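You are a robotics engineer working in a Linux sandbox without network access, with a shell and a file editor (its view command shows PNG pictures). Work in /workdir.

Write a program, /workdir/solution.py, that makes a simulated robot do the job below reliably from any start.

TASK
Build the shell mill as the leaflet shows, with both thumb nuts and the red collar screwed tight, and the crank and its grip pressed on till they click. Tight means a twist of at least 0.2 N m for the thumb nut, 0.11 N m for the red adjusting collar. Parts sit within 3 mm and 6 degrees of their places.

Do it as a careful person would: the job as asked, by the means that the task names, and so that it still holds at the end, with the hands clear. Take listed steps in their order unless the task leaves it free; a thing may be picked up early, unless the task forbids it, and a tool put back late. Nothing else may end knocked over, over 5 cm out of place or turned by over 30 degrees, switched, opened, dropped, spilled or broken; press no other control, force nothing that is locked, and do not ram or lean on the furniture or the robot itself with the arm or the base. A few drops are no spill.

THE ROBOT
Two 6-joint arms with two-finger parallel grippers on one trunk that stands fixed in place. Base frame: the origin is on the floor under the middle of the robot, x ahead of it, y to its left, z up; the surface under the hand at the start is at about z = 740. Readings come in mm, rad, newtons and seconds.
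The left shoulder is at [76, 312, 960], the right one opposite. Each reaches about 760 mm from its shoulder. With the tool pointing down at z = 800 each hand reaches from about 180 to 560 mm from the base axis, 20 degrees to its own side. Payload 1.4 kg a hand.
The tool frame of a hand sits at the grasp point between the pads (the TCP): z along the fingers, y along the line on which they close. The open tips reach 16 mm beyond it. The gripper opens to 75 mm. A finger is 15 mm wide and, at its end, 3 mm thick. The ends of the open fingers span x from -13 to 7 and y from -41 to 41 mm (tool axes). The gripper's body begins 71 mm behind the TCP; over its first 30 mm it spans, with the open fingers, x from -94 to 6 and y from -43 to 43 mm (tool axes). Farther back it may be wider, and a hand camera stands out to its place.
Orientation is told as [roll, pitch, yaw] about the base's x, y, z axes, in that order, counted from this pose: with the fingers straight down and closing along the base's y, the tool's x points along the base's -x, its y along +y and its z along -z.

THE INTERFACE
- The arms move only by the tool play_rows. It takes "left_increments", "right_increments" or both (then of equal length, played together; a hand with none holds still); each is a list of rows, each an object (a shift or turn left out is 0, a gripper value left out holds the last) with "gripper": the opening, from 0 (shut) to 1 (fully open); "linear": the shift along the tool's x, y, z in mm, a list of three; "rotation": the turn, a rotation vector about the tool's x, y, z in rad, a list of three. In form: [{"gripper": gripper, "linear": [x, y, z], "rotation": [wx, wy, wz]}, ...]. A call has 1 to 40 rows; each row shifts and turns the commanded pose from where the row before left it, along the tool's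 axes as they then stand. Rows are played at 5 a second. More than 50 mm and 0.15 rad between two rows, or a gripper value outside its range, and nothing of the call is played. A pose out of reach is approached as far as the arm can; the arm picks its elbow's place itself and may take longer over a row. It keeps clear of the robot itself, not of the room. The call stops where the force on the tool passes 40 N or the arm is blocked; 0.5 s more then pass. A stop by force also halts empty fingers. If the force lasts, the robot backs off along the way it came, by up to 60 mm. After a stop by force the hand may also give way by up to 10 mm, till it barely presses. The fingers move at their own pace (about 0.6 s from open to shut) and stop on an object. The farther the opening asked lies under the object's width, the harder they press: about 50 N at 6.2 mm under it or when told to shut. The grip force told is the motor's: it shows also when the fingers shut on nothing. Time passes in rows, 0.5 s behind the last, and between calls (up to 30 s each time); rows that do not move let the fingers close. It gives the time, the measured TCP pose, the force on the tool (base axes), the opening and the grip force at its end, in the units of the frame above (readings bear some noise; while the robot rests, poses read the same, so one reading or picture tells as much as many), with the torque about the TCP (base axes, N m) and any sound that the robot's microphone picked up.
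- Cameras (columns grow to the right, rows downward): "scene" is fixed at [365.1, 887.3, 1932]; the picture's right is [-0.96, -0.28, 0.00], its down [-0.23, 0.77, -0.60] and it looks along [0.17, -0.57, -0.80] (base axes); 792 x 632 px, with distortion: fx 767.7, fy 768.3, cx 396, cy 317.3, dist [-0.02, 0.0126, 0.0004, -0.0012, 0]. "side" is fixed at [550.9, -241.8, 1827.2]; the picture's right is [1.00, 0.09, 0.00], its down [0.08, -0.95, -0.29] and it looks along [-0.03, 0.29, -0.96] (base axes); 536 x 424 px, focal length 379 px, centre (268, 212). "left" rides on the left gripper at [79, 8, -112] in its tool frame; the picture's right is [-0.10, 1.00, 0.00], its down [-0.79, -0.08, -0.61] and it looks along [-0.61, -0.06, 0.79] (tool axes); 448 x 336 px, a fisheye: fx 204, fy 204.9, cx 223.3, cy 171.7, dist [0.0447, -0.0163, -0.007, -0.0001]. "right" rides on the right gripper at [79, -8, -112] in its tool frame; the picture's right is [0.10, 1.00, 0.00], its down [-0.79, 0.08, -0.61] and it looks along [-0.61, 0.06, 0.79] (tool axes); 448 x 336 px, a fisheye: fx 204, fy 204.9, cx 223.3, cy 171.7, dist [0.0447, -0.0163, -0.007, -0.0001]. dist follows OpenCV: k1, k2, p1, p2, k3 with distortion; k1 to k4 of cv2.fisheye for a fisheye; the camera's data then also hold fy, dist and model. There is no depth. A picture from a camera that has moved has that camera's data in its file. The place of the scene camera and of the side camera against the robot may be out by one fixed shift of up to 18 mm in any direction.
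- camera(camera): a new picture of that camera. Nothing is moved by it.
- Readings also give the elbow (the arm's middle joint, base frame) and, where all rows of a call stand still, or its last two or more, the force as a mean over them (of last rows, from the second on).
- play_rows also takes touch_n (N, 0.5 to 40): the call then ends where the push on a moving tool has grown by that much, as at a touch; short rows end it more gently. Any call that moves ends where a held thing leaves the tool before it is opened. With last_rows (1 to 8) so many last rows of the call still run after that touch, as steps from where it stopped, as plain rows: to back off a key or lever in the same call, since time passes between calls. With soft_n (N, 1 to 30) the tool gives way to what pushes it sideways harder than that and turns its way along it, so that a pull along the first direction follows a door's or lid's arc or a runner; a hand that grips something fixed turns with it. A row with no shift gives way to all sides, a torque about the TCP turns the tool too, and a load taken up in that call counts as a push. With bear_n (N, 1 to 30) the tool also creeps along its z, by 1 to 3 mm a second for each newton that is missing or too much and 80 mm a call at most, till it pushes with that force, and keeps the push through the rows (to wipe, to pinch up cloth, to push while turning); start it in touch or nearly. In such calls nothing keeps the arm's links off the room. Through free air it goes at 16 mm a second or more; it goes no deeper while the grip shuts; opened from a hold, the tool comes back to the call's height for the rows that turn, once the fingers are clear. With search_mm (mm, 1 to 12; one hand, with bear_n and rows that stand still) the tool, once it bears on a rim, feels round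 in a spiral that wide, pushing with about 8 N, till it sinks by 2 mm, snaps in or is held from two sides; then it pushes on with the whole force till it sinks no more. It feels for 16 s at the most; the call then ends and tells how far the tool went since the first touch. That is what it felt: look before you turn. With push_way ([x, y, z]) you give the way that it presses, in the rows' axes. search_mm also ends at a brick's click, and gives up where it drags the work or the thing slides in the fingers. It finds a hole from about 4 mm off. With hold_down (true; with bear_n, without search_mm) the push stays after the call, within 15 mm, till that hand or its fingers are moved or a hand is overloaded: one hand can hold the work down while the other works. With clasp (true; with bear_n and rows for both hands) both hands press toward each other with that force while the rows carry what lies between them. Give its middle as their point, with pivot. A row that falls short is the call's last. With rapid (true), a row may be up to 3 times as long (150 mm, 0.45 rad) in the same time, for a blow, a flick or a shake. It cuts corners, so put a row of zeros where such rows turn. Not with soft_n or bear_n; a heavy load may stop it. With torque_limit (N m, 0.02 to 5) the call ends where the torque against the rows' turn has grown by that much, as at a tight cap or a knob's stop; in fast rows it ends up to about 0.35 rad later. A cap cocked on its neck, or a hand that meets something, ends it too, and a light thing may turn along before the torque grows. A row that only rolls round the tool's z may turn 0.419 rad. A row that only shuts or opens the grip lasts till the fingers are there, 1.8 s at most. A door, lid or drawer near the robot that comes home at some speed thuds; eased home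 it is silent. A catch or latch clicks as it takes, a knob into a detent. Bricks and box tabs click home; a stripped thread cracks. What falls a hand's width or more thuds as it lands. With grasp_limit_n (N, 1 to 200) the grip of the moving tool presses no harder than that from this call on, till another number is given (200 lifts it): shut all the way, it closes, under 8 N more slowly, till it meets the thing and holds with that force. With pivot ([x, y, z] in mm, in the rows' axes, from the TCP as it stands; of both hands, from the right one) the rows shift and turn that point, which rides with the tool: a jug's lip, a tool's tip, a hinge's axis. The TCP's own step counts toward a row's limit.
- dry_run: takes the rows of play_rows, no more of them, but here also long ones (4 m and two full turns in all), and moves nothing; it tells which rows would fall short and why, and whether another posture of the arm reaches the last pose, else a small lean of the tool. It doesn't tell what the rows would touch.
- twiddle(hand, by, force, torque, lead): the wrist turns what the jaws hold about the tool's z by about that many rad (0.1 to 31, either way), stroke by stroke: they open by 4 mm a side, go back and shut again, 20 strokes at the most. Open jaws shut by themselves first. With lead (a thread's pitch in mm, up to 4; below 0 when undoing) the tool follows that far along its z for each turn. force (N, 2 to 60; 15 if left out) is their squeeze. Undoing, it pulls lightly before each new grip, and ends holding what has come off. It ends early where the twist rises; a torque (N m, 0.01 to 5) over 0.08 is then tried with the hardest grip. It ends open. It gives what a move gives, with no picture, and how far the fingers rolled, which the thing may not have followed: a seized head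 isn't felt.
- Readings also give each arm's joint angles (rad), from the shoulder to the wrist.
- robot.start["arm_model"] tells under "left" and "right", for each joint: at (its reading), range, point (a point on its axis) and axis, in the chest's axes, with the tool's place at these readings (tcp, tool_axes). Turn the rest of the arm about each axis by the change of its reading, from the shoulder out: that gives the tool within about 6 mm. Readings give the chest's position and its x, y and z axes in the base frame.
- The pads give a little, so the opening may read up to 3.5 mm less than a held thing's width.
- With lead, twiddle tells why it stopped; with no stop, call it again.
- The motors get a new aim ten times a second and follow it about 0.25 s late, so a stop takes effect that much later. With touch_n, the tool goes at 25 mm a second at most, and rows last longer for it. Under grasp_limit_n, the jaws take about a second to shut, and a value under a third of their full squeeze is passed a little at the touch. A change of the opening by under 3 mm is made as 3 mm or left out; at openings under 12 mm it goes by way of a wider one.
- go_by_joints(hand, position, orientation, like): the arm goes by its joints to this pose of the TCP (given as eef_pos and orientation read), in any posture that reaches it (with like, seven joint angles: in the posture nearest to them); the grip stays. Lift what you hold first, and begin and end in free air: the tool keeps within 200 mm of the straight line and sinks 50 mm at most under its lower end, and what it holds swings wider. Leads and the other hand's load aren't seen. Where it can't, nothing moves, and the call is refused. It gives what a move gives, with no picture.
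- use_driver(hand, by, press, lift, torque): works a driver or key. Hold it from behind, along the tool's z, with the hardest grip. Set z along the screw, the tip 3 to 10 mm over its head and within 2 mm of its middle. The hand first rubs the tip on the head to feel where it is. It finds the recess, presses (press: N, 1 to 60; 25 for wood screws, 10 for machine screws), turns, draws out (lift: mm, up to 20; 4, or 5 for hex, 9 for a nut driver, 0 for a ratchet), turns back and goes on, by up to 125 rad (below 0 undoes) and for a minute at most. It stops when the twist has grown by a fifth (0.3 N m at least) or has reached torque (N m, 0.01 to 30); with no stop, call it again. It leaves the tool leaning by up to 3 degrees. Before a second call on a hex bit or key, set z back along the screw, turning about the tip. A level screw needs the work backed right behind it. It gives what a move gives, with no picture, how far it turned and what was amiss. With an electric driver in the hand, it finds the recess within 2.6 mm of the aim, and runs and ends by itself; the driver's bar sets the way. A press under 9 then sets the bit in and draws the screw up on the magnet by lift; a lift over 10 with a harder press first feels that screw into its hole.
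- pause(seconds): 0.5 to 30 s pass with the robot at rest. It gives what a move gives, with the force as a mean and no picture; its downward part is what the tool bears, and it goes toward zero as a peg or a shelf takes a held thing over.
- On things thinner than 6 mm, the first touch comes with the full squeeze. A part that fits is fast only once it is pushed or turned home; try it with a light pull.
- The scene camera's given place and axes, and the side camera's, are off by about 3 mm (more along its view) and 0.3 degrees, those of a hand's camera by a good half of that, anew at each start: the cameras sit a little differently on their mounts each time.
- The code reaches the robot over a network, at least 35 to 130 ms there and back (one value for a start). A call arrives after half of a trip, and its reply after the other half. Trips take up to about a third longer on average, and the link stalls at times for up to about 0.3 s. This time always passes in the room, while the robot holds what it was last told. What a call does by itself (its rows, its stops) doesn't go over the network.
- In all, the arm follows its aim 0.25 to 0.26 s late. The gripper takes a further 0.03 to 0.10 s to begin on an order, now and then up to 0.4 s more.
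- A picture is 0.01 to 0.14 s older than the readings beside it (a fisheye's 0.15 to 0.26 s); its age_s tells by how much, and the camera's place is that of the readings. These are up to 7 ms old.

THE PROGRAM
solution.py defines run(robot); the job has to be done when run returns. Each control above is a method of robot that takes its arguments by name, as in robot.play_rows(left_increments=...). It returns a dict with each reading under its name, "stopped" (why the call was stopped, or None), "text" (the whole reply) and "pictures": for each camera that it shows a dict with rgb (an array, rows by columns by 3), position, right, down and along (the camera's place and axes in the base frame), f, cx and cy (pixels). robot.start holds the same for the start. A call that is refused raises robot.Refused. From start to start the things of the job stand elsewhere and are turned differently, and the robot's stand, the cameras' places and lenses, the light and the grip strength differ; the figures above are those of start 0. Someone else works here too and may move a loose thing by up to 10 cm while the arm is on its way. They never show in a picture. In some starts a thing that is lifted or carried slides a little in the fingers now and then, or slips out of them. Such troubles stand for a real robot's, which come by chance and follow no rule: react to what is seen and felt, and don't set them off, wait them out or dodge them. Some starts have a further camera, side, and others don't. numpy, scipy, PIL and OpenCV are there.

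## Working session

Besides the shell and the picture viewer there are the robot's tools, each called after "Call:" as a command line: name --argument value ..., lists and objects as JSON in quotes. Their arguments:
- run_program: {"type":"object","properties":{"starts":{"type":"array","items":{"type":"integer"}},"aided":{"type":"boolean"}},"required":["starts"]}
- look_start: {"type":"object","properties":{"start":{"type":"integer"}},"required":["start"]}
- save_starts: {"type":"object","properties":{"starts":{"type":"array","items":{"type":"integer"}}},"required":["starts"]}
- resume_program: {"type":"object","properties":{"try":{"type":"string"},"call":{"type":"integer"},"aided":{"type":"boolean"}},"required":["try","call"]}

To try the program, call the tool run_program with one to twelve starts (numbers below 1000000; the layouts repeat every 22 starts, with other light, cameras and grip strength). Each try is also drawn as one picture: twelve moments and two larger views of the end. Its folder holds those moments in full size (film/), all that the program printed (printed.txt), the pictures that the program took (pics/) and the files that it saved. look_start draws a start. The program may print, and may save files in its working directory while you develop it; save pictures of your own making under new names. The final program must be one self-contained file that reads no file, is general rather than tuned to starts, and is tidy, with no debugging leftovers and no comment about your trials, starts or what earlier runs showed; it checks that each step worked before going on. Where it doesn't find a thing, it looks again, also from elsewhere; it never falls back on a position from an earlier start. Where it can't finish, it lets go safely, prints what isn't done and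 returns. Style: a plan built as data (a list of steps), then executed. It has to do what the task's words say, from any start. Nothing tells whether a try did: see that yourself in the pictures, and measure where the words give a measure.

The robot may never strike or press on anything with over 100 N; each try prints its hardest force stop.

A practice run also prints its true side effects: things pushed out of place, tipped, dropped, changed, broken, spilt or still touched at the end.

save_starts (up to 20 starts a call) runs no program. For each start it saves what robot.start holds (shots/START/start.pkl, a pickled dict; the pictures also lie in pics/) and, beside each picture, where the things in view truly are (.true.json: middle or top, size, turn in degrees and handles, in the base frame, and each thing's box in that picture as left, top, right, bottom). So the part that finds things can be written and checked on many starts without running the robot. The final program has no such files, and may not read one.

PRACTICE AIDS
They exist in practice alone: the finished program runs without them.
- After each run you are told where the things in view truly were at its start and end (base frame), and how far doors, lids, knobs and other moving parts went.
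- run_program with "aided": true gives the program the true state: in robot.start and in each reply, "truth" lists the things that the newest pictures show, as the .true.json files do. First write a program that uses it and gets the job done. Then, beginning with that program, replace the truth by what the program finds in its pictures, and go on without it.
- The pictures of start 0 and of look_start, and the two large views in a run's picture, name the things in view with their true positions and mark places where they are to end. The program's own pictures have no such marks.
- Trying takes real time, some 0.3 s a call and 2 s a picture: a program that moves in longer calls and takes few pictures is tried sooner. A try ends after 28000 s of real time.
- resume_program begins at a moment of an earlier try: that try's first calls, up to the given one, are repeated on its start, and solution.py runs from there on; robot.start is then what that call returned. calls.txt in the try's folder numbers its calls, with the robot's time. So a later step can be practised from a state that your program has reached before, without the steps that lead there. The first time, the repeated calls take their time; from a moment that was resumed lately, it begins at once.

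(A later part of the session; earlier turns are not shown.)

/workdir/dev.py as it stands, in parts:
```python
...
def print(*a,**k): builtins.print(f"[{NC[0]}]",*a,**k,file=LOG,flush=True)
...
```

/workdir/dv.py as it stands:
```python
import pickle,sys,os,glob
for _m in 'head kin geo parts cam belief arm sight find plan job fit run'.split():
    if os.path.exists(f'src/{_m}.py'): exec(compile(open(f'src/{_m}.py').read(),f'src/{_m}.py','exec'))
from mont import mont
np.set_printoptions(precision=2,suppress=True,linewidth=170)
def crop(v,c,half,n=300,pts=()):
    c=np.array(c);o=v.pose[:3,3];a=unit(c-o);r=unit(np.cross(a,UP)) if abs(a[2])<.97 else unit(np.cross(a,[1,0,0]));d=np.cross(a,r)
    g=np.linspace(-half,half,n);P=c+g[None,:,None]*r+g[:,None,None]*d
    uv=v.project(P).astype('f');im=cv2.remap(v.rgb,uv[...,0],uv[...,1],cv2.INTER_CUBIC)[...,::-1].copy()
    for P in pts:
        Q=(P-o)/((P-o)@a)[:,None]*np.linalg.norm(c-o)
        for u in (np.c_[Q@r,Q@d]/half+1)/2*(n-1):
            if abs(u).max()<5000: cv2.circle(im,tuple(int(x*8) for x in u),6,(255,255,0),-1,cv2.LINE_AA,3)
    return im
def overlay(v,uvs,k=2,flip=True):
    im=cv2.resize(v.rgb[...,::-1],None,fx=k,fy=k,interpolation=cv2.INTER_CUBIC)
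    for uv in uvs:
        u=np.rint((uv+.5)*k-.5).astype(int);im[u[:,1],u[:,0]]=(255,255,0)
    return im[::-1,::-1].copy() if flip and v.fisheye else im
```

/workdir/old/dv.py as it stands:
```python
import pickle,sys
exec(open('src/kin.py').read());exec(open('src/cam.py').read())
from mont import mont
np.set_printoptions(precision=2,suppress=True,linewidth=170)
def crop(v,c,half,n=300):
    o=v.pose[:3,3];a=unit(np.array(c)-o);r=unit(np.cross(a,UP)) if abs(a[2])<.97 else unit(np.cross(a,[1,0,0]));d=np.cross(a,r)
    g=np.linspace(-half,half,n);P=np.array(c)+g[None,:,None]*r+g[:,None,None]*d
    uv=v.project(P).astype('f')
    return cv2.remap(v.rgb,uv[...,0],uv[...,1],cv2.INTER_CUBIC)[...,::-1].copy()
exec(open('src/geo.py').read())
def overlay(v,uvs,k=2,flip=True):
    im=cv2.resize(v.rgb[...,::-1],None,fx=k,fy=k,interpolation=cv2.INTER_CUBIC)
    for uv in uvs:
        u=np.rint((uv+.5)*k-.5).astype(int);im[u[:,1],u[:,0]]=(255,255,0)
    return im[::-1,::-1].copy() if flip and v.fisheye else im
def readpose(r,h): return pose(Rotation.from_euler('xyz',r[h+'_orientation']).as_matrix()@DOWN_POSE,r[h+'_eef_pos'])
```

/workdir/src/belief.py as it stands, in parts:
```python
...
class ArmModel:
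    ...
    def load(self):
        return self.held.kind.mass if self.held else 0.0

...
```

```bash
cd /workdir && cat src/fit.py
```

```text
# ---------------------------------------------------------------- fitting parts to the mill

STAGE, HARDEST_PUSH, SHADOW = 15.0, 34.0, 145.0
HEADINGS = np.arange(120, -121, -5) * DEGREE


@dataclass
class Gate:
    """A narrow place on a part's way: where its origin is then, in the frame of a guide, and how far off it may be."""
    guide: str
    point: tuple
    leeway: float = 1.1


@dataclass
class Step:
    """A step of the leaflet: the skill that does it, the part, and its seat in the mill's frame.

    slack is how far short of its seat the part may be let go, travel how far it is pushed or screwed after it is
    set on, lead its thread's pitch, and twist what makes it tight (N m)."""
    skill: str
    part: str
    seat: tuple
    gates: tuple
    slack: float = 0.0
    travel: float = 0.0
    lead: float = 0.0
    twist: float = 0.0


def sits(place, seat, travel):
    """Tells whether a pose is that of a seat, or lies up to travel above it."""
    off = inverse(seat) @ place
    return norm(off[:3, 3] - UP * np.clip(off[2, 3], 0, travel)) < 3 and lean_of(off) < (8 if travel else 5)


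class Fitter(Bench):
    """Fits parts to the mill with one hand while the other hand's camera watches from the side."""

    def seat_of(self, step):
        return self.mill.pose @ pose(position=step.seat)

    def gate_pose(self, gate, seat):
        return pose(seat[:3, :3], apply(self.parts.get(gate.guide, self.mill).pose, gate.point))

    def post_watcher(self, arm, places, rise=0.45):
        """Brings the other hand's camera to where it shows the held part in all these poses, from the side."""
        body, watcher = arm.held, self.other(arm)
        if watcher.gap > 5:
            watcher.set_gap(0.0)
        ahead = unit((body.middle - arm.camera[:3, 3]) * [1, 1, 0])
        points = apply(places, [*body.shape.skin[::1 + len(body.shape.skin) // 10], *circle(1, 1)]).reshape(-1, 3)
        space = Space(self, watcher, other_joints=[arm.joints, *arm.joints_at(places @ inverse(body.local))])
        self.travel(watcher, space.viewpoints(points, lambda offsets: norm(offsets) / 90 + 3 * (
            unit(offsets * [1, 1, 0]) @ ahead) ** 2 + 4.5 * rise * abs(unit(offsets)[:, 2] - rise))[:6])

    def observe(self, arm, guide=None):
        """Finds the held part with both cameras, and a guide that can lean or swing."""
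        views = [self.look(name) for name in self.arms]
        if arm.held:
            self.track(arm, views)
        if guide in self.parts:
            body = self.parts[guide]
            if guide == "spindle":
                body.put(self.mill.pose @ pose(position=SPINDLE_SEAT), tilt=1.5, level=0.4, height=0.3)
            body.doubt(level=0.3, yaw=4.0)
            support = self.lock(views, [body])[body]
            print(f"  guide {support:.2f}", apply(inverse(self.mill.pose) @ body.pose, (0, 0, 146 * (guide == "spindle"))))  #DEV
        return views

    def advance(self, arm, place, back, pace):
        """Moves the held part to a pose in short stages, till it is there or sticks; gives by how much it misses."""
        body = arm.held
        length = (body.pose - place)[:3, 3] @ back
        for left in np.linspace(length, 0, 2 + int(abs(length) / STAGE))[1:]:
            self.steer(arm, shifted(place, back * left), pace=pace, free=False)
            if (body.pose - place)[:3, 3] @ back > left + 4:
                break
        return (body.pose - place)[:3, 3]

    def ease_in(self, arm, place, back, pace, forces):
        """Advances the held part; where it sticks, pushes it on and toward its line. Tells if it got there."""
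        body = arm.held
        for force in (*forces, None):
            miss = self.advance(arm, place, back, pace)
            print("  sink", miss, turn_vector(body.pose @ inverse(place)) / DEGREE)  #DEV
            if miss @ back < 3.5 or force is None:
                return miss @ back < 3.5
            aside = miss - back * (miss @ back)
            arm.exert(shifted(place, back * (miss @ back - 2)) @ inverse(body.local), [0.4, 0.8, 1, 1, 0.6, 0.3],
                      force=-force * (back + 0.4 * aside / max(norm(aside), 1.5)))
            print("  bore", (body.pose - place)[:3, 3])  #DEV

    def pass_gate(self, arm, gate, seat, back):
        """Lines the held part up before a gate, always coming from farther back, and moves it through."""
        body = arm.held
        for leeway in gate.leeway + np.linspace(0, 1.2, 8):
            if (body.pose - self.gate_pose(gate, seat))[:3, 3] @ back < 10:
                self.steer(arm, shifted(self.gate_pose(gate, seat), back * 16), free=False)
            self.steer(arm, shifted(self.gate_pose(gate, seat), back * 5), pace=3.0)
            self.observe(arm, gate.guide)
            place = self.gate_pose(gate, seat)
            miss = (body.pose - place)[:3, 3]
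            print("  gate miss", miss, turn_vector(body.pose @ inverse(seat)) / DEGREE)  #DEV
            beyond = shifted(place, -back * min(8.0, (place - seat)[:3, 3] @ back))
            if norm(np.cross(miss, back)) < leeway and self.ease_in(arm, beyond, back, 2.0, [2.5] * (gate.guide != "spindle")):
                return
        raise Setback(f"the {body.name} doesn't go on")

    def insert(self, arm, gates, place, way, short=0.0):
        """Takes the held part along a way and through its gates to a pose, or till it is a little short of that."""
        body, back, entry, first = arm.held, unit(way), shifted(place, way), self.gate_pose(gates[0], place)
        self.carry(arm, shifted(entry, UP * 25 * (1 - back[2])))
        self.post_watcher(arm, np.array([shifted(first, 8 * back), first, shifted(place, back * short)]))
        self.observe(arm, gates[0].guide)
        try:
            for gate in gates:
                self.pass_gate(arm, gate, place, back)
            if self.parts.get(gates[0].guide, self.mill).still:
                place = shifted(place, (self.gate_pose(gates[0], place) - first)[:3, 3])
            self.ease_in(arm, shifted(place, back * short), back, 5.0, (2.5, 2.5, 4.0))
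            print("  lowered", (inverse(self.mill.pose) @ body.pose)[:3, 3], "short", short)  #DEV
            if (body.pose - place)[:3, 3] @ back > short + 6:
                raise Setback(f"the {body.name} sticks short of its place")
        except Setback:
            if arm.held:
                self.advance(arm, entry, -back, 6.0)
            raise

    def bring(self, step, goal, keep_clear=()):
        """Fetches a step's part and takes it through the gates to a stop; gives the move that did it."""
        move = self.fetch(self.parts[step.part], [goal], keep_clear)
        self.insert(move.arm, step.gates, move.place, goal.way, move.short)
        return move

    def way_down(self, step):
        """The stop where a step's part comes to rest, with a way that begins above all that stands under it."""
        rest = shifted(self.seat_of(step), UP * step.travel)
        height = max((self.gate_pose(step.gates[0], rest) - rest)[2, 3] + 20, self.headroom(self.parts[step.part], rest))
        return Stop(rest, UP * height, step.slack)

    def check_seat(self, body, seat, views, travel=0.0):
        """Makes sure that the views show a part on its seat, or up to travel above it; then it counts as fitted."""
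        body.score = self.lock(views, [body])[body]
        print("  seated", (inverse(self.mill.pose) @ body.pose)[:3, 3], turn_vector(inverse(seat) @ body.pose) / DEGREE, round(body.score, 2))  #DEV
        body.fitted = body.score > SUPPORTED and sits(body.pose, seat, travel)
        if not body.fitted:
            body.put(None)
            raise Setback(f"the {body.name} doesn't sit in its place")

    def leave(self, arm, rest, travel=0.0):
        """Lets go of a part and checks that it comes to rest as it should, up to travel above its seat."""
        body = arm.held
        try:
            self.let_go(arm, 5 * UP - 25 * arm.tool[:3, 2])
        finally:
            body.put(None)
        views = self.observe(arm)
        body.put(rest, level=1.0, height=1.5 + travel / 5, yaw=4.0, tilt=1.5)
        self.check_seat(body, shifted(rest, -UP * travel), views, travel)
        self.park(self.other(arm))

    @contextmanager
    def holding(self, body, move, seat):
        """Holds a part that the mill bears, and whatever happens leaves it there."""
        self.take(body, move)
        move.arm.lag.take_load(0.0)
        try:
            yield
        finally:
            if move.arm.held:
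                self.leave(move.arm, seat)

    def find_on_mill(self, step):
        """Looks for a part on its seat and on its way there; it stays unknown if it isn't seen."""
        body, seat = self.parts[step.part], self.seat_of(step)
        way = (self.gate_pose(step.gates[0], seat) - seat)[:3, 3]
        places = shifted(seat, np.outer(np.arange(0, norm(way) + 4, 3), unit(way)))
        points, views = apply(places, [body.pivot])[:, 0], []
        for arm in self.arms.values():
            arm.set_gap(0.0)
            views += [self.view(arm, points, lambda offsets: norm(offsets) / 90 + 4 * abs(unit(offsets)[:, 2] - rise))
                      for rise in (0.7, 0.3)]
        fits = [refine(views, body.shape, place, self.things, spreads(tilt=4, yaw=6, level=2, height=2)) for place in places]
        print("  on mill", np.array([support for _, support in fits]))  #DEV
        place, body.score = max(fits, key=lambda fit: fit[1])
        if body.score > 0.33:
            body.put(place, level=1.0, height=1.0, yaw=3.0, tilt=2.0)
            body.fitted = sits(place, seat, step.travel)
            print("  found", (inverse(self.mill.pose) @ place)[:3, 3], turn_vector(inverse(seat) @ place) / DEGREE, body.fitted)  #DEV

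    def recover(self, step):
        """After a setback: frees the hands, and looks on the mill for a part that was last seen there."""
        self.unsettle()
        self.free_hands()
        body = self.parts[step.part]
        if not body.known and body.last_seen is not None and norm((body.last_seen - self.seat_of(step)[:3, 3])[:2]) < 60:
            self.find_on_mill(step)

    def perform(self, step):
        getattr(self, step.skill)(step)
        if step.travel:
            self.unsettle()

    def lower(self, step):
        """Brings a part down to where it rests."""
        if not self.parts[step.part].fitted:
            move = self.bring(step, self.way_down(step))
            self.leave(move.arm, move.place, step.travel)

    def stow(self, arm):
        """Stands the held spindle or brush back in its holder."""
        body, spot = arm.held, HOLDERS[arm.held.name]
        places = self.mill.pose @ pose(position=spot) @ body.kind.likenesses
        joints = arm.joints_at(places @ inverse(body.local))
        costs = strain(arm, joints) + strain(arm, arm.joints_at(shifted(places, UP * 40) @ inverse(body.local)))
        tried = np.isfinite(costs)
        self.park(self.other(arm))
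        costs[tried] += abs(joints[tried, 4] - 1.57) - Space(self, arm, [body]).room(joints[tried], arm.gap + SPARE_GAP) / 4
        self.insert(arm, [Gate("base", spot + UP * 18, 1.5)], places[costs.argmin()], UP * 40)
        self.leave(arm, places[costs.argmin()])
        body.fitted = False

    def set_aside(self, arm):
        if arm.held.name in HOLDERS and lean_of(arm.held.pose) < 30 and self.setbacks < 5:
            self.stow(arm)
        else:
            super().set_aside(arm)

    def lanes(self, body):
        """Stops for the spindle in the bore of a part, whose ways tow the part along the table to where it is easy to take."""
        router, skin = Router(self, body), apply(body.pose, body.shape.skin)
        hook = pose(position=apply(body.pose, UP * max(body.shape.skin[:, 2].max() - 13, 3)))
        lanes, radius = [], norm(body.shape.skin[:, :2]).max()
        for x, y in itertools.product(BOARD[1, 0] + radius + np.array([10, 35]), (-240, -200, -160, 160, 200, 240)):
            way = (apply(self.mill.pose, [x, y, 0]) - hook[:3, 3]) * [1, 1, 0]
            swept = (skin + np.linspace(0.1, 1, 20)[:, None, None] * way).reshape(-1, 3)
            if router.spaces[0].tree.query(swept)[0].min() > 6 and self.open_air(swept + 12 * UP).min() > 0:
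                lanes.append(Stop(hook, way, cost=router.hardship(shifted(body.pose, way)) + norm(way) / 100))
        return lanes

    def tow(self, body, lanes):
        """Puts the spindle's tip in the bore of a part and draws the part out from behind the mill."""
        move = self.fetch(self.parts["spindle"], lanes)
        arm, entry = move.arm, shifted(move.place, UP * 30)
        self.carry(arm, entry)
        self.post_watcher(arm, np.array([entry, shifted(entry, -UP * 15)]), rise=0.9)
        self.observe(arm, body.name)
        gate, depth = Gate(body.name, UP * (body.shape.skin[:, 2].max() + 1), 1.2), (move.place - body.pose)[2, 3]
        self.insert(arm, [gate], pose(entry[:3, :3], apply(body.pose, UP * depth)), UP * 30)
        self.park(self.other(arm))
        goal = shifted(arm.held.pose, move.stop.way)
        body.put(shifted(body.pose, move.stop.way), level=3.0, yaw=20.0, tilt=0.3, height=0.3)
        self.steer(arm, goal, pace=6.0, free=False)
        print("  towed", (arm.held.pose - goal)[:3, 3])  #DEV
        self.steer(arm, shifted(arm.held.pose, UP * 30), pace=4.0)
        self.track(arm, [self.look(arm.name)])
        self.stow(arm)

    def is_hidden(self, body):
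        x, y, _ = apply(inverse(self.mill.pose), body.middle)
        return x > BOARD[1, 0] and abs(y) < SHADOW

    def gather(self, step):
        """Brings the parts that lie behind the mill within reach while it is still bare."""
        self.parts[step.part].fitted = False
        for body in filter(self.is_hidden, self.things):
            self.confirm(body)
            hard = Router(self, body).hardship(body.pose) > 1.5
            bored = body.shape.distance(np.outer(np.arange(7.7, 40, 4), UP)).min() > 4 and lean_of(body.pose) < 8
            lanes = self.lanes(body) if hard and bored else []
            print("  gather", body.name, hard, [(lane.way[:2].round(), round(lane.cost, 1)) for lane in lanes])  #DEV
            if lanes:
                self.tow(body, lanes)
                self.confirm(body)
            else:
                self.move_to_free_spot(body)
            if self.is_hidden(body):
                raise Setback(f"the {body.name} still lies behind the mill")

    def swing_of(self, body):
        """How far the crank or its grip is swung round the spindle from where it belongs."""
        x, y, _ = apply(inverse(self.mill.pose) @ body.pose, 2 * body.pivot)
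        return math.atan2(x, -y)

    def true_up(self, arm):
        """Swings the held crank or grip round the spindle to where it belongs."""
        self.post_watcher(arm, arm.held.pose[None])
        goal = arm.tool
        for _ in range(5):
            self.observe(arm)
            swing = self.swing_of(arm.held)
            print("  swing", round(swing / DEGREE, 1), (inverse(self.mill.pose) @ arm.held.pose)[:3, 3])  #DEV
            if abs(swing) < 0.015:
                break
            goal = turned(goal, -UP * np.clip(swing, -0.15, 0.15), self.mill.pose[:3, 3])
            arm.glide(goal, pace=3.0, free=False)

    def push_home(self, arm):
        """Pushes the held part down in ever harder pulses till it clicks."""
        body, might, arm.clicks = arm.held, min(HARDEST_PUSH, arm.might(arm.joints)), 0
        for force in (*np.minimum((14, 24, 28, 31, 34, 34), might), might + 4, might + 8):
            if arm.held and not body.clicked:
                ramp = np.linspace(1 / force, 1, 2 + int(force / (7 if force <= might else 15)))
                with suppress(Setback):
                    arm.exert(arm.tool, [*ramp, *ramp[::-1], 0], force=-force * UP)
                body.clicked = arm.clicks > 0
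                print("  press", force, body.clicked, arm.held and (inverse(self.mill.pose) @ body.pose)[:3, 3])  #DEV

    def press(self, step):
        """Sets a part on its pin, takes it in the firmest hold and pushes it home."""
        self.lower(step)
        body, seat = self.parts[step.part], self.seat_of(step)
        stop = Stop(body.pose, UP * 30, push=HARDEST_PUSH)
        move = Router(self, body).first_move(stop, [stop], list)
        with self.holding(body, move, seat):
            self.push_home(move.arm)
            if not (body.clicked and move.arm.held):
                raise Setback(f"the {body.name} doesn't click home")
            self.true_up(move.arm)
        if abs(self.swing_of(body)) > 0.033:
            raise Setback(f"the {body.name} has swung aside")

    def slide(self, step):
        """Sets the drawer into its opening, then takes it by the knob and slides it home."""
        body, seat, back = self.parts[step.part], self.seat_of(step), -self.mill.pose[:3, 0]
        rest, gate = shifted(seat, back * step.travel), self.gate_pose(step.gates[0], seat)
        goal = Stop(shifted(rest, UP * (gate - rest)[2, 3]), back * ((gate - rest)[:3, 3] @ back + 16), slack=1.0)
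        if not body.known or norm(np.cross((body.pose - seat)[:3, 3], back)) > 5:
            swept = self.clear_way(body, shifted(goal.place, np.outer([0, 0.5, 1], goal.way)))
            arm = self.bring(step, goal, [swept]).arm
            self.steer(arm, shifted(rest, -UP), pace=2.0, free=False)
            self.let_go(arm, UP * 35)
            body.put(rest, level=2.0, yaw=2.0, tilt=0.3, height=0.3)
            self.park(self.other(arm))
        self.confirm(body)
        move = Router(self, body).first_move(Stop(body.pose, UP * 35), [Stop(seat, back * step.travel)], list)
        with self.holding(body, move, seat):
            self.ease_in(move.arm, shifted(seat, -8 * back), back, 5.0, [4.0])
            self.steer(move.arm, shifted(body.pose, -back), free=False)

    def screw(self, step):
        """Sets a part on its thread and runs it down; if the step names a twist, also tightens it."""
        self.lower(step)
        body, seat = self.parts[step.part], self.seat_of(step)
        turner = Turner(self, body, seat)
        turner.run_down(step)
        self.let_go(turner.arm, 5 * UP - 25 * turner.arm.tool[:3, 2])
        body.doubt(level=1.0, height=2.0, tilt=1.0)
        self.check_seat(body, seat, [self.look(turner.arm.name)])


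class Turner:
    """Screws a part down an upright thread, stroke by stroke, with the arm that can swing farthest round it."""

    def __init__(self, world, body, seat):
        self.world, self.body, self.seat = world, body, seat
        self.bite = Bite(body.kind.bites[0].point + 2.2 * UP, body.kind.bites[0].width)
        strokes = [stroke for arm in world.arms.values() for stroke in self.strokes(arm)]
        if not strokes:
            raise Setback(f"no hand can turn the {body.name}")
        self.arm, self.pitch, self.first, self.last = max(strokes, key=lambda stroke: stroke[2] - stroke[3] - stroke[1])
        self.heading = (self.first + self.last) / 2
        print("  stroke", self.arm.name, self.pitch / DEGREE, self.first / DEGREE, self.last / DEGREE)  #DEV

    def strokes(self, arm):
        """The swings that an arm has reach and room for: the arm, the hand's pitch, its first and last heading."""
        space = Space(self.world, arm, [self.body], [self.world.other(arm).home])
        for pitch in np.radians([35, 40, 45, 50, 55]):
            tools = self.seat @ self.bite.tools(HEADINGS, np.full_like(HEADINGS, pitch))
            fits = np.max([strain(arm, arm.joints_at(shifted(tools, UP * height))) for height in (0, 10)], 0) < 1
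            if fits.any():
                fits[fits] = space.room(arm.joints_at(tools[fits]), self.bite.width + SPARE_GAP) > 3
            for first, end in np.flatnonzero(np.diff(fits, prepend=False, append=False)).reshape(-1, 2):
                yield arm, pitch, HEADINGS[first] - 0.1, HEADINGS[end - 1] + 0.1

    @property
    def height(self):
        return (self.body.pose - self.seat)[2, 3]

    @property
    def twist(self):
        return self.arm.reply[self.arm.name + "_wrist_torque"][2]

    def swing(self, heading, hump=0.0, **options):
        shares = np.sin(np.linspace(0, math.pi / 2, 3 + int(abs(heading - self.heading) / 0.2))[1:]) ** 2
        headings, self.heading = self.heading + (heading - self.heading) * shares, heading
        tools = self.body.pose @ self.bite.tools(headings, np.full_like(headings, self.pitch))
        self.arm.follow(self.arm.joints_at(shifted(tools, np.outer(shares < 1, UP * hump))), rapid=True, **options)

    def reach_round(self, heading):
        """Opens the jaws and swings them round the part to a new heading."""
        self.arm.set_gap(self.bite.width + SPARE_GAP)
        self.swing(heading, hump=4.0)
        if norm((self.arm.tool - self.body.pose @ self.bite.tools(heading, self.pitch))[:3, 3]) > 6:
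            raise Setback(f"the hand is caught on its way round the {self.body.name}")

    def turns_freely(self, pieces):
        """Makes a stroke in a light grip; ends it where the part resists or slips between the jaws."""
        self.arm.set_gap(0.0, grasp_limit_n=10)
        for index, heading in enumerate(np.linspace(self.heading, self.last, pieces + 1)[1:]):
            gap = self.arm.gap
            self.swing(heading, free=False)
            print("   piece", self.twist, self.arm.gap, (self.arm.tool - self.body.pose @ self.bite.tools(heading, self.pitch))[:3, 3])  #DEV
            if self.twist > 0.2 or (index and abs(self.arm.gap - gap) > 0.45):
                return False
        return True

    def tighten(self, twist):
        """Twists ever harder in a firm grip; tells if the part withstands well over the twist before the stroke ends."""
        arm, wish, felt = self.arm, twist + 0.21, [0.0]
        self.reach_round(0.7 * self.first + 0.3 * self.last)
        arm.set_gap(0.0, grasp_limit_n=FULL_SQUEEZE)
        start, effort, angle = arm.tool, 1.8 * wish, 0.0
        while min(felt[-2:]) < wish and len(felt) < 16 and self.heading + angle > self.last - 0.12:
            arm.exert(turned(start, UP * angle, self.seat[:3, 3]), [1, 1], twist=-UP * effort)
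            before, angle = angle, turn_vector(arm.tool @ inverse(start))[2]
            felt.append(self.twist)
            print("   tighten", round(effort, 2), self.twist, round(angle / DEGREE, 1), arm.gap, arm.reply[arm.name + "_wrist_force"])  #DEV
            if abs(angle - before) < 0.035:
                effort = np.clip(effort + 1.2 * (wish + 0.06 - self.twist), effort, 4 * wish)
        self.heading += angle
        arm.exert(turned(start, UP * angle, self.seat[:3, 3]), [0])
        return min(felt[-2:]) >= wish

    def run_down(self, step):
        """Turns the part till it is tight, or with no twist asked till it is at the height of its seat."""
        arm, body, sink = self.arm, self.body, step.lead * (self.first - self.last) / (2 * math.pi)
        body.put(shifted(self.seat, UP * self.height), level=0.3, height=0.5)
        self.world.reach_for(arm, body, self.bite.tools(self.heading, self.pitch), self.bite.width)
        for count in range(8 + int(1.5 * self.height / sink)):
            self.reach_round(self.first)
            near = self.height < 2.2
            if near or count % 3 == 0:
                body.doubt(height=0.6)
                self.world.lock([self.world.look(arm.name)], [body])
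                print("  height", count, round(self.height, 2), (arm.tool - body.pose @ self.bite.tools(self.heading, self.pitch))[:3, 3], arm.reply["t"])  #DEV
            if not step.twist and self.height < 0.9:
                return
            if not self.turns_freely(3 if near and step.twist else 1) and near and (not step.twist or self.tighten(step.twist)):
                return
            body.local = shifted(body.local, -UP * sink)
        raise Setback(f"the {body.name} doesn't come tight")
```

```bash
cd /workdir && cat src/run.py src/find.py src/kin.py
```

```text
# ---------------------------------------------------------------- the plan

SPINDLE_SEAT = (0, 0, 61.3)
ON_SPINDLE = Gate("spindle", (0, 0, 146))
ON_STUDS = Gate("base", (0, 0, STUD_TOP))
LEFT_STUD, RIGHT_STUD = (Gate("base", (0, side * STUD_Y, STUD_TOP)) for side in (1, -1))
ATTEMPTS = 8

PLAN = [
    Step("slide", "drawer", (-18.5, 0, 7.5), [Gate("base", (-107, 0, 12.5), 1.4)], travel=55),
    Step("gather", "spindle", HOLDERS["spindle"], [Gate("base", HOLDERS["spindle"] + UP * 18)]),
    Step("lower", "foot", (0, 0, 58), [Gate("base", (0, 0, 68))], slack=6),
    Step("lower", "spindle", SPINDLE_SEAT, [Gate("foot", (0, 0, 20), 1.5)], slack=3),
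    Step("lower", "sweeper", (0, 0, 82), [ON_SPINDLE], slack=50),
    Step("lower", "cone", (0, 0, 94), [ON_SPINDLE], slack=50),
    Step("lower", "worm", (0, 0, 118), [ON_SPINDLE], slack=50),
    Step("lower", "housing", (0, 0, 68), [ON_STUDS], slack=50),
    Step("lower", "ring", (0, 0, 94), [Gate("housing", (0, 0, 32), 1.5)], slack=10),
    Step("lower", "hopper", (0, 0, 120), [Gate("base", (0, 0, STUD_TOP - 29))], slack=10),
    Step("lower", "guard", (0, 0, 143.5), [ON_SPINDLE], slack=30),
    Step("lower", "bridge", (0, 0, 160), [Gate("spindle", (0, 0, 146), 3.0), ON_STUDS], slack=10),
    Step("lower", "top", (0, 0, 166), [ON_SPINDLE, Gate("bridge", (0, 0, 20))], slack=6),
    Step("screw", "left nut", (0, STUD_Y, 170), [LEFT_STUD], travel=8, lead=1.25),
    Step("screw", "right nut", (0, -STUD_Y, 170), [RIGHT_STUD], travel=8, lead=1.25, twist=0.2),
    Step("screw", "left nut", (0, STUD_Y, 170), [LEFT_STUD], travel=8, lead=1.25, twist=0.2),
    Step("screw", "collar", (0, 0, 172), [Gate("bridge", (0, 0, 29))], travel=4.5, lead=1.75, twist=0.11),
    Step("press", "crank", (0, 0, 196.5), [Gate("collar", (0, 0, 35))], travel=2.5),
    Step("lower", "brush", (*CUP, 8), [Gate("base", (*CUP, 29))], slack=6),
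    Step("press", "grip", (0, -73.5, 202), [Gate("crank", (0, -73.5, 22))], travel=3),
]


def persevere(fitter, action, remedy):
    """Tries an action, and after each setback a remedy and then the action again; tells if it worked."""
    for fitter.setbacks in range(ATTEMPTS):
        try:
            if fitter.setbacks:
                remedy()
            action()
            return True
        except (Setback, ValueError, fitter.robot.Refused) as trouble:
            print("Setback:", trouble)
            trouble_log(fitter)  #DEV
    return False


def run(robot):
    fitter, left = Fitter(robot, dict.fromkeys(step.part for step in PLAN)), list(PLAN)
    if persevere(fitter, fitter.prepare, lambda: None):
        while left and persevere(fitter, lambda: fitter.perform(left[0]), lambda: fitter.recover(left[0])):
            left.pop(0)
        persevere(fitter, fitter.free_hands, lambda: None)
    print("Not done: " + ", ".join(f"{step.skill} ({step.part})" for step in left) if left else "The mill is built.")


# ---------------------------------------------------------------- finding loose parts

# Mean and spread of log(red / green), log(blue / green) and log(green), counted from the board's colour.
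PAINTS = {
    "board": ((0.0, 0.0, 0.0), (0.04, 0.045, 0.18)),
    "table": ((0.13, -0.13, -0.28), (0.05, 0.08, 0.18)),
    "wood": ((0.18, -0.2, -0.45), (0.09, 0.11, 0.45)),
    "steel": ((-0.05, 0.12, -0.4), (0.11, 0.18, 0.5)),
    "grey": ((-0.16, 0.31, -0.3), (0.07, 0.09, 0.35)),
    "white": ((-0.16, 0.28, 0.35), (0.08, 0.1, 0.3)),
    "brass": ((0.14, -0.72, -0.45), (0.12, 0.24, 0.5)),
    "yellow": ((-0.01, -0.5, 0.05), (0.06, 0.2, 0.3)),
    "orange": ((0.45, -0.36, -0.35), (0.12, 0.16, 0.4)),
    "red": ((0.8, 0.12, -0.8), (0.2, 0.12, 0.4)),
    "green": ((-0.68, -0.1, -0.7), (0.25, 0.09, 0.45)),
    "blue": ((-0.35, 0.65, -0.8), (0.15, 0.2, 0.4)),
}
PAINT = {name: index for index, name in enumerate(PAINTS)}
BENCH = np.array([[-276.0, -600.0], [260.0, 560.0]])
COMPASS = np.array([swung(swung(*np.eye(3)[:2], 2.39996 * k)[0], UP, math.asin(k / 60))[0] for k in np.arange(-59.5, 60)])
EDGE_SAMPLES, PAINT_SAMPLES = 44, 16


def lattice(low, high, step):
    """Points of a level grid, as an array of rows by columns by 3."""
    x, y = np.meshgrid(*(np.arange(a, b + 0.1, step) for a, b in zip(low, high)), indexing="ij")
    return np.stack([x, y, 0 * x], -1)


def sample(image, uv, layer=()):
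    rows, columns = image.shape[-2:]
    return image[(*layer, *(np.clip(uv[..., k] + 0.5, 0, end - 1).astype(np.int32) for k, end in ((1, rows), (0, columns))))]


@cache
def aspects(shape):
    """For each direction of the compass: points on edges, points a little along these, and painted points."""
    points, paints, count = [], [], np.arange(300)
    for direction in COMPASS:
        eye = shape.middle + 300 * direction
        edges, ways = shape.edges(eye, 1.5)
        disc = swung(*np.linalg.svd(direction[None])[2][1:], 2.39996 * count)[0] * np.sqrt(count / 300)[:, None]
        rays = unit(shape.middle + shape.radius * disc - eye)
        depth, solid = shape.cast(eye, rays)
        hits = np.flatnonzero(np.isfinite(depth))
        hits = hits[np.linspace(0, len(hits) - 1, PAINT_SAMPLES).astype(int)]
        pick = np.linspace(0, len(edges) - 1, EDGE_SAMPLES).astype(int)
        points.append(np.vstack([edges[pick], edges[pick] + ways[pick], eye + rays[hits] * depth[hits, None]]))
        paints.append([PAINT[shape.solids[index].paint] for index in solid[hits]])
    return np.array(points, np.float32), np.array(paints)


@dataclass
class Offer:
    """A pose in which a shape may lie."""
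    score: float
    shape: Shape
    place: np.ndarray
    doubts: dict

    def meets(self, other):
        return (self.shape.distance(apply(inverse(self.place) @ other.place, other.shape.skin)) < 3).mean() > 0.05


class Chart:
    """A view with the odds of each paint at each pixel, and the pixels that nothing known covers."""

    def __init__(self, world, view):
        self.view, eye = view, view.pose[:3, 3]
        pixels = lattice((0, 0), np.array(view.rgb.shape[:2]) - 1, 2)[..., 1::-1] + 0.5
        self.rays = view.rays(pixels) @ view.pose[:3, :3].T
        self.open = view.shows(pixels)
        for shape, place in view.hands + [(thing.shape, thing.pose) for thing in world.things]:
            self.cover(shape, place)
        shades = np.log(cv2.GaussianBlur(view.rgb.astype(np.float32), (0, 0), 0.7) + 12)
        uv = view.project(apply(world.mill.pose, lattice(*BOARD, 20).reshape(-1, 3)))
        uv = uv[sample(self.free, uv)]
        if len(uv):
            shades -= np.median(sample(shades.transpose(2, 0, 1), uv, [slice(None)]), 1)
        tints = shades @ np.array([[1, 0, 0], [-1, -1, 1], [0, 1, 0]], np.float32)
        odds = np.array([np.exp(-0.5 * (((tints - np.float32(mean)) / np.float32(spread)) ** 2).sum(-1)) / math.prod(spread)
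                         for mean, spread in PAINTS.values()])
        self.paints = (255 * odds / (odds + 0.5 * (odds[0] + odds[1]) + 4)).astype(np.uint8)
        angle, strength = view.edges
        ground = eye + self.rays * (eye[2] - world.mill.pose[2, 3]) / np.maximum(-self.rays[..., 2:], 1e-3)
        on_table = apply(inverse(world.mill.pose), ground)[..., 0] > BENCH[0, 0]
        strength = np.clip(strength / 20 - 0.3, 0, 1) * self.free * on_table.repeat(2, 0).repeat(2, 1)
        total, *aligned = (cv2.GaussianBlur(strength * part, (0, 0), 5) for part in (1, np.cos(2 * angle), np.sin(2 * angle)))
        self.busy = total - 0.75 * np.hypot(*aligned)

    def cover(self, shape, place):
        eye = apply(inverse(place), self.view.pose[:3, 3])
        self.open[self.open] = np.isinf(shape.cast(eye, self.rays[self.open] @ place[:3, :3])[0])
        self.free = cv2.erode(self.open.repeat(2, 0).repeat(2, 1).astype(np.uint8), np.ones((5, 5))) > 0


class Finder:
    """Finds loose parts in several views by their paint and their edges."""

    def __init__(self, world, views):
        self.world, self.charts = world, [Chart(world, view) for view in views]
        self.grid = apply(world.mill.pose, lattice(*BENCH, 4))
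        self.grid[..., 2] = world.floor(self.grid) + 12
        self.pixels = [view.project(self.grid) for view in views]
        self.nearness = [(300 / norm(self.grid - view.pose[:3, 3])) ** 4 for view in views]
        pale = self.from_above([chart.paints[[PAINT["grey"], PAINT["white"]]].max(0) / 255 for chart in self.charts], 1e-3)
        pale = cv2.morphologyEx((pale > 0.5).astype(np.uint8), cv2.MORPH_CLOSE, np.ones((5, 9)))
        _, labels, stats, _ = cv2.connectedComponentsWithStats(cv2.morphologyEx(pale, cv2.MORPH_OPEN, np.ones((9, 19))))
        self.clutter = (labels > 0) & (stats[labels, cv2.CC_STAT_AREA] > 400)

    def leaflet(self):
        """Along the mill's y: how far behind the mill the table is free."""
        x, y = (np.arange(low, high + 0.1, 4) for low, high in BENCH.T)
        behind = np.where(self.clutter & (x[:, None] > BOARD[1, 0]) & (y > -300), x[:, None], x[-1]).min(0)
        return y, cv2.erode(behind[None], np.ones((1, 11)))[0] - 4

    def weights(self):
        return np.array([sample(chart.free, uv) for chart, uv in zip(self.charts, self.pixels)]) * self.nearness

    def from_above(self, images, caution=0.2):
        """One image for each chart, merged into a map of the bench."""
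        weights = self.weights()
        return (weights * [sample(image, uv) for image, uv in zip(images, self.pixels)]).sum(0) / (weights.sum(0) + caution)

    def spots(self, shape, count):
        """Where a shape was last seen and the places that look most like it, each with the charts that show it best."""
        painted = self.from_above([chart.paints[PAINT[shape.solids[0].paint]] / 255 for chart in self.charts])
        busy = self.from_above([chart.busy for chart in self.charts]) * (1 - cv2.dilate(self.clutter * 1.0, np.ones((13, 13))))
        heat = cv2.GaussianBlur((painted + 0.03) * busy, (0, 0), shape.radius / 10, borderType=cv2.BORDER_CONSTANT)
        for body in self.world.parts.values():
            if body.shape is shape and body.last_seen is not None and not body.known:
                heat.flat[norm((self.grid - body.last_seen)[..., :2]).argmin()] += 1
                count += 1
        for _ in range(count):
            spot = self.grid.reshape(-1, 3)[heat.argmax()]
            near = norm(self.grid - spot) < 0.7 * shape.radius + 16
            heat[near] = 0
            yield spot, [self.charts[index] for index in np.argsort(-self.weights()[:, near].sum(1))[:3]]

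    def lay(self, shape, rest, numbers):
        """Poses on the bench for rows of x, y, yaw and a tilt that counts only across a step."""
        places = pose(yawed(numbers[:, 2]) @ rest, numbers[:, :3] * [1, 1, 0]) @ pose(position=-shape.middle)
        skin = shape.skin[::1 + len(shape.skin) // 70]
        points = apply(places, skin)
        heights = self.world.floor(points)
        slope = ((heights.mean(1, keepdims=True) - heights)[..., None] * points).mean(1).round(3) * [1, 1, 0]
        downhill = np.sign(slope) * (abs(slope) == abs(slope).max(1, keepdims=True))
        rotations = turn(np.cross(UP, downhill) * numbers[:, 3:]) @ places[:, :3, :3]
        places = pose(rotations, numbers[:, :3] * [1, 1, 0]) @ pose(position=-shape.middle)
        points = apply(places, skin)
        return shifted(places, UP * (self.world.floor(points) - points[..., 2]).max(1, keepdims=True))

    @staticmethod
    def score(shape, places, charts, blur):
        """How well the charts back each of these poses."""
        (points, paints), sums, counts = aspects(shape), 0.0, 0.3
        for chart in charts:
            view = chart.view
            aspect = ((apply(inverse(places), [view.pose[:3, 3]])[:, 0] - shape.middle) @ COMPASS.T).argmax(1)
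            local = (inverse(view.pose) @ places).astype(np.float32)
            uv = view.pixels(points[aspect] @ local[:, :3, :3].transpose(0, 2, 1) + local[:, None, :3, 3])
            edges, ahead, painted = np.split(uv, [EDGE_SAMPLES, 2 * EDGE_SAMPLES], 1)
            signs = (view.edge_score(edges, (ahead - edges)[..., ::-1] * [1, -1], blur),
                     sample(chart.paints, painted, [paints[aspect]]) / 255)
            free = sample(chart.free, edges), sample(chart.free, painted)
            sums = sums + np.array([(sign * shown).mean(1) for sign, shown in zip(signs, free)])
            counts = counts + np.array([shown.mean(1) for shown in free])
        edges, paint = sums / counts
        return (edges + 0.02 * blur) * (paint + 0.5)

    def search(self, shape, rest, spot, charts, crowd):
        """The score and the pose of the best fit near a spot, for a shape that lies on one of its sides."""
        random = self.world.random
        numbers = random.normal([*spot[:2], 0, 0.2], [2 + 0.22 * shape.radius] * 2 + [9, 0.35],
                                (int(crowd * (2 + shape.radius / 8)), 4))
        for blur in (5.0, 2.5, 2.5, 2.5, 1.2, 1.2)[int(shape.radius < 25):]:
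            places = self.lay(shape, rest, numbers)
            scores = self.score(shape, places, charts, blur)
            best = numbers[np.argsort(-scores)[:crowd // 5]]
            steps = random.normal(size=(crowd, 4)) * [1, 1, 2 / shape.radius, 2 / shape.radius] * blur * 0.6
            numbers = np.vstack([best, best[(random.random(crowd) ** 2 * len(best)).astype(int)] + steps])
        return scores.max(), places[scores.argmax()]

    def offer(self, shape, place, charts):
        outline = apply(place, shape.middle + (shape.skin - shape.middle) * (1 + 3 / shape.radius))
        loose = np.ptp(self.world.floor(outline)) > 1 or abs(place[2, 2]) < 0.9
        doubts = dict(tilt=5.0, height=1.5) if loose else dict(tilt=0.3, height=0.2)
        place, support = refine([chart.view for chart in charts], shape, place, self.world.things,
                                spreads(yaw=6.0, level=3.0, **doubts))
        score = (self.score(shape, place[None], charts, 1.2)[0] + support) / 2
        on_table = apply(inverse(self.world.mill.pose) @ place, shape.middle)[0] > BENCH[0, 0]
        return Offer(on_table * score * (0.95 + 0.05 * place[2, 2]), shape, place, doubts)

    def offers(self, kind, count, rounds):
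        """The best fits of a kind at each of its likeliest spots."""
        tries = [(self.search(kind.shape, rest, spot, charts, 50), rest, spot, charts)
                 for spot, charts in self.spots(kind.shape, count) for rest in kind.rests]
        bar = 0.6 * max(score for (score, _), *_ in tries)
        for (score, place), rest, spot, charts in tries:
            if score > bar:
                yield self.offer(kind.shape, place, charts)
                for _ in range(rounds):
                    yield self.offer(kind.shape, self.search(kind.shape, rest, spot, charts, 120)[1], charts)

    def share_out(self, bodies, count, rounds, least):
        """Gives each body a site of its own, so that together they fit best."""
        offers = [offer for kind in dict.fromkeys(body.kind for body in bodies) for offer in self.offers(kind, count, rounds)]
        sites, best, scores = [], {}, np.zeros((len(bodies), len(offers) + len(bodies)))
        for offer in sorted(offers, key=lambda offer: -offer.score):
            site = next((index for index, first in enumerate(sites) if first.meets(offer)), len(sites))
            if site == len(sites):
                sites.append(offer)
            for row, body in enumerate(bodies):
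                if body.shape is offer.shape:
                    scores[row, site] = best.setdefault((row, site), offer).score
        for row, site in zip(*linear_sum_assignment(-np.maximum(scores, 0.22))):
            body = bodies[row]
            body.score = scores[row, site]
            if body.score > least:
                body.put(best[row, site].place, level=1.5, yaw=120 / body.shape.radius, **best[row, site].doubts)
                for chart in self.charts:
                    chart.cover(body.shape, body.pose)

    def find(self, bodies):
        """Places the large parts first, and among these the clearest first, as each find hides false leads."""
        for radius, *thoroughness in ((30, 4, 1, 0.46), (0, 5, 1, 0.46), (0, 5, 2, 0.36), (0, 4, 5, 0.22)):
            self.share_out([body for body in bodies if not body.known and body.shape.radius > radius], *thoroughness)

# ---------------------------------------------------------------- poses and arm kinematics

UP = np.array([0.0, 0.0, 1.0])
DEGREE = math.pi / 180
DOWN_POSE = np.diag([-1.0, 1.0, -1.0])
SIDE = {"left": 1.0, "right": -1.0}
SHOULDER = {hand: np.array([60.0, 300.0 * side, 960.0]) for hand, side in SIDE.items()}
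UPPER, FORE, FORE_ANGLE = 264.0, math.hypot(245.0, 60.0), math.atan2(60.0, 245.0)
WRIST, HAND, CRANKED = 74.0, 166.3, 44.0
JOINT_LOW = np.array([-2.583, -1.536, 0.035, -1.536, 0.035, -2.059])
JOINT_HIGH = np.array([3.019, 2.059, 3.054, 1.536, 3.107, 2.059])


def norm(v):
    return np.linalg.norm(v, axis=-1)


def dot(a, b):
    return (a * b).sum(-1)


def unit(v):
    return np.asarray(v, float) / np.maximum(norm(v), 1e-12)[..., None]


def turn(vector):
    return Rotation.from_rotvec(np.array(vector, float)).as_matrix()


def turn_vector(matrix):
    return Rotation.from_matrix(matrix[..., :3, :3]).as_rotvec()


def yawed(angle):
    return turn(np.multiply.outer(angle, UP))


def pose(rotation=np.eye(3), position=(0.0, 0.0, 0.0)):
    out = np.zeros(np.broadcast_shapes(np.shape(rotation)[:-2], np.shape(position)[:-1]) + (4, 4))
    out[..., :3, :3], out[..., :3, 3], out[..., 3, 3] = rotation, position, 1.0
    return out


def shifted(place, shift):
    return pose(place[..., :3, :3], place[..., :3, 3] + shift)


def turned(place, vector, about):
    """The pose turned by a rotation vector round a point."""
    rotation = turn(vector)
    return pose(rotation, about - rotation @ about) @ place


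def inverse(place):
    back = np.swapaxes(place[..., :3, :3], -1, -2)
    return pose(back, -(back @ place[..., :3, 3:])[..., 0])


def apply(place, points):
    """Points carried by a pose; with several poses, one set of points for each."""
    origin = place[:3, 3] if place.ndim == 2 else place[..., None, :3, 3]
    return np.asarray(points, float) @ np.swapaxes(place[..., :3, :3], -1, -2) + origin


def between(start, end, count):
    """Evenly spaced poses after start, up to and with end."""
    share = np.arange(1, count + 1)[:, None] / count
    rotations = start[:3, :3] @ turn(share * turn_vector(inverse(start) @ end))
    return pose(rotations, start[:3, 3] + share * (end[:3, 3] - start[:3, 3]))


def attitude(heading, pitch):
    """Tool axes with level jaws, the fingers leaning by pitch from straight down toward heading."""
    return yawed(heading) @ turn(np.multiply.outer(pitch, [0.0, -1.0, 0.0])) @ DOWN_POSE


def swung(first, second, angle):
    """Two square axes turned in their own plane."""
    c, s = np.cos(angle)[..., None], np.sin(angle)[..., None]
    return c * first + s * second, c * second - s * first


def joints_for(hand, tool):
    """The six joint angles for tool poses; NaN where a pose lies beyond the arm's length."""
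    side, x, z = SIDE[hand], tool[..., :3, 0], tool[..., :3, 2]
    wrist = tool[..., :3, 3] - CRANKED * x - HAND * z - SHOULDER[hand]
    azimuth = np.arctan2(wrist[..., 1], wrist[..., 0])
    out, across = swung(*np.eye(3)[:2], azimuth)
    dip = np.arctan2(-z[..., 2], dot(z, out))
    r, h = dot(wrist, out) - 20.0 - WRIST * np.cos(dip), wrist[..., 2] + WRIST * np.sin(dip)
    c = (r * r + h * h - UPPER ** 2 - FORE ** 2) / (2 * UPPER * FORE)
    bend = np.arccos(np.where(abs(c) < 1, c, np.nan))
    shoulder = np.arctan2(r, h) - np.arctan2(FORE * np.sin(bend), UPPER + FORE * c)
    swing = np.arcsin(np.clip(dot(z, across), -1, 1))
    normal = swung(out, -UP, dip)[1]
    roll = np.arctan2(dot(np.cross(normal, x), z), dot(normal, x))
    return np.stack([-side * azimuth, shoulder, bend + FORE_ANGLE, dip - shoulder - bend - FORE_ANGLE + math.pi / 2,
                     math.pi / 2 + side * swing, -side * roll], -1)


def frames_for(hand, joints):
    """A point on each joint's axis, the axes, and the tool's pose."""
    side, q = SIDE[hand], np.moveaxis(joints, -1, 0)
    out, across = swung(*np.eye(3)[:2], -side * q[0])
    points = [SHOULDER[hand] + 0.0 * out, SHOULDER[hand] + 20.0 * out]
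    over, ahead = UP, out
    for angle, length, rise in ((q[1], 0.0, UPPER), (q[2] - math.pi / 2, 245.0, 60.0), (q[3], WRIST, 0.0)):
        over, ahead = swung(over, ahead, angle)
        points.append(points[-1] + length * ahead + rise * over)
    ahead, sideways = swung(ahead, across, side * (q[4] - math.pi / 2))
    sideways, back = swung(sideways, over, -side * q[5])
    axes = [0.0 * out - side * UP, across, across, across, side * over, -side * ahead]
    tool = pose(np.stack([-back, sideways, ahead], -1), points[-1] + HAND * ahead - CRANKED * back)
    return np.stack(points + points[-1:], -2), np.stack(axes, -2), tool


def tool_for(hand, joints):
    return frames_for(hand, joints)[2]
```

```bash
cd /workdir && cat off.py sh.py | head -60; grep -n "grip" runs/030_start15/log.txt | head -20 | cut -c1-330; python3 - <<'E'
import json
for s in range(22):
    import glob
    f=glob.glob(f'shots/{s}/pics/*scene*.true.json')
    d=json.load(open(f[0]))
    if s==15: print(json.dumps(d)[:1500])
E
```

```text
from dv import *
import builtins
_d=open('dev.py').read().replace("LOG=open('log.txt','w')","LOG=sys.stdout")
exec(compile(_d,'dev.py','exec'))
class Fake:
    Refused=Exception
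    start=pickle.load(open('shots/0/start.pkl','rb'))
def rundir(r): return f'runs/{r}' if os.path.isdir(f'runs/{r}') else sorted(glob.glob(f'runs/{r}*'))[-1]
def world(r,tag,cls=None):
    S=pickle.load(open(f'{rundir(r)}/ck_{tag}.pkl','rb'));names=[b['name'] for b in S['bodies']];names=names[names.index('board')+1:]
    return begin(Fake(),cls or Fitter,names,f'{rundir(r)}/ck_{tag}.pkl')
# sh.py run calls(a-b,c) [half] [n] [overlay] [focus]
from dv import *
import json
def rundir(r): return f'runs/{r}' if os.path.isdir(f'runs/{r}') else sorted(glob.glob(f'runs/{r}*'))[-1]
def views(r):
    d=rundir(r);R=pickle.load(open(d+'/rec.pkl','rb'));F=[f for f in sorted(glob.glob(d+'/pics/*.png'),key=lambda f:int(os.path.basename(f).split('_')[0])) if not os.path.basename(f).startswith('000')]
    return list(zip(R,F[len(F)-len(R):]))
def getv(rec,f):
    J=json.load(open(f[:-3]+'json'));J['rgb']=cv2.imread(f)[...,::-1];v=View(rec['name'],J);v.pose=rec['pose']
    v.hands=[x for t,g in rec['tools'].values() for x in[(PALM.shape,t)]+[(FINGER.shape,t@pose(np.diag([1,s,1]),[0,s*g/2,0])) for s in(-1,1)]];return v
def shape(n): return MILL.shape if n=='base' else KINDS[n.split()[-1]].shape
if __name__=='__main__':
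    a=sys.argv[1:]+[None]*5;half=float(a[2] or 35);n=int(a[3] or 220);ov=int(a[4] or 1);ims=[];lb=[]
    rg=[[int(x) for x in p.split('-')] for p in a[1].split(',')]
    for rec,f in views(a[0]):
        if not any(r[0]<=rec['call']<=r[-1] for r in rg): continue
        v=getv(rec,f);T=rec['things'];fo=a[5] or rec['focus']
        if half==0: ims.append(v.rgb[::-1,::-1,::-1].copy());lb.append(f"{rec['call']}{rec['name'][0]}");continue
        c=apply(T[fo],shape(fo).middle) if fo in T else apply(T['base'],eval(fo))
        for o in ([0,1] if ov==2 else [ov]):
            pts=[Sight(v,shape(k),p,v.hands+[(shape(j),q) for j,q in T.items() if j!=k]).points for k,p in T.items() if norm(apply(p,shape(k).middle)-c)<150] if o else []
            ims.append(crop(v,c,half,n,pts));lb.append(f"{rec['call']}{rec['name'][0]}")
    if os.path.exists('v/a.jpg'): os.remove('v/a.jpg')
    mont(ims,'v/a.jpg',1800//ims[0].shape[1],1,lb)
1:[45] found drawer:0.52 foot:0.73 sweeper:0.42(t19) cone:0.40(t7) worm:0.67 housing:0.67 ring:0.55 hopper:0.64(t18) guard:0.57 bridge:0.66 top:0.70 collar:0.80 crank:0.64(t4) grip:0.50(t180) left nut:0.74 right nut:0.72
2:[70] found sweeper:0.60(t15) cone:0.46 hopper:0.64(t19) grip:0.37(t180)
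660:[1200]   confirm grip 0.31
661:[1200] Setback: no grasp brings the grip to its place
664:[1204]   confirm grip 0.32
665:[1204] Setback: no grasp brings the grip to its place
668:[1208]   confirm grip 0.3
669:[1208] Setback: no grasp brings the grip to its place
672:[1212]   confirm grip 0.38
673:[1212] Setback: no grasp brings the grip to its place
676:[1216]   confirm grip 0.25
677:[1220] found grip:0.51(t180)
678:[1226] found grip:0.37(t180)
679:[1251] found grip:0.52(t180)
680:[1258] found grip:0.33(t179)
681:[1260]   confirm grip 0.21
682:[1260] Setback: no grasp brings the grip to its place
685:[1264]   confirm grip 0.34
686:[1264] Setback: no grasp brings the grip to its place
689:[1268]   confirm grip 0.26
{"time_s": 0.0, "things": [{"name": "meal drawer", "centre": [550.0, -230.0, 771.0], "size": [100.0, 118.0, 45.0], "yaw": -90.0, "tilt": 0, "foot_top_z": [749.0, 794.0], "box": [420, 333, 486, 396]}, {"name": "brass foot bush", "centre": [395.0, -99.0, 759.0], "size": [22.0, 22.0, 20.0], "yaw": 163.0, "tilt": 0, "foot_top_z": [749.0, 769.0], "box": [348, 334, 359, 347]}, {"name": "mill spindle", "centre": [580.0, 95.0, 822.0], "size": [16.0, 16.0, 146.0], "yaw": -90.0, "tilt": 0, "foot_top_z": [749.0, 895.0], "box": [396, 206, 403, 249]}, {"name": "orange sweeper", "centre": [652.0, -301.0, 752.0], "size": [44.0, 18.0, 12.0], "yaw": 6.0, "tilt": 16, "foot_top_z": [740.0, 764.0], "box": [499, 375, 519, 386]}, {"name": "cone burr", "centre": [476.0, 389.0, 761.0], "size": [36.0, 36.0, 24.0], "yaw": 26.0, "tilt": 0, "foot_top_z": [749.0, 773.0], "box": [307, 169, 322, 185]}, {"name": "feed worm", "centre": [415.0, -180.0, 761.0], "size": [24.0, 24.0, 25.0], "yaw": 138.0, "tilt": 0, "foot_top_z": [749.0, 774.0], "box": [371, 362, 383, 375]}, {"name": "burr housing",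 "centre": [558.0, 209.0, 765.0], "size": [137.0, 60.0, 32.0], "yaw": 83.0, "tilt": 0, "foot_top_z": [749.0, 781.0], "box": [359, 196, 385, 241]}, {"name": "ring burr", "centre": [459.0, -391.0, 762.0], "size": [58.0, 58.0, 26.0], "yaw": 4.0, "tilt": 0, "foot_top_z": [749.0, 775.0], "box": [435, 434, 457, 468]}, {"name": "green hopper", "centre": [580.0, -499.0, 767.0], "size": [137.0, 82.0, 40.0], "yaw": 169.0, "tilt"
```

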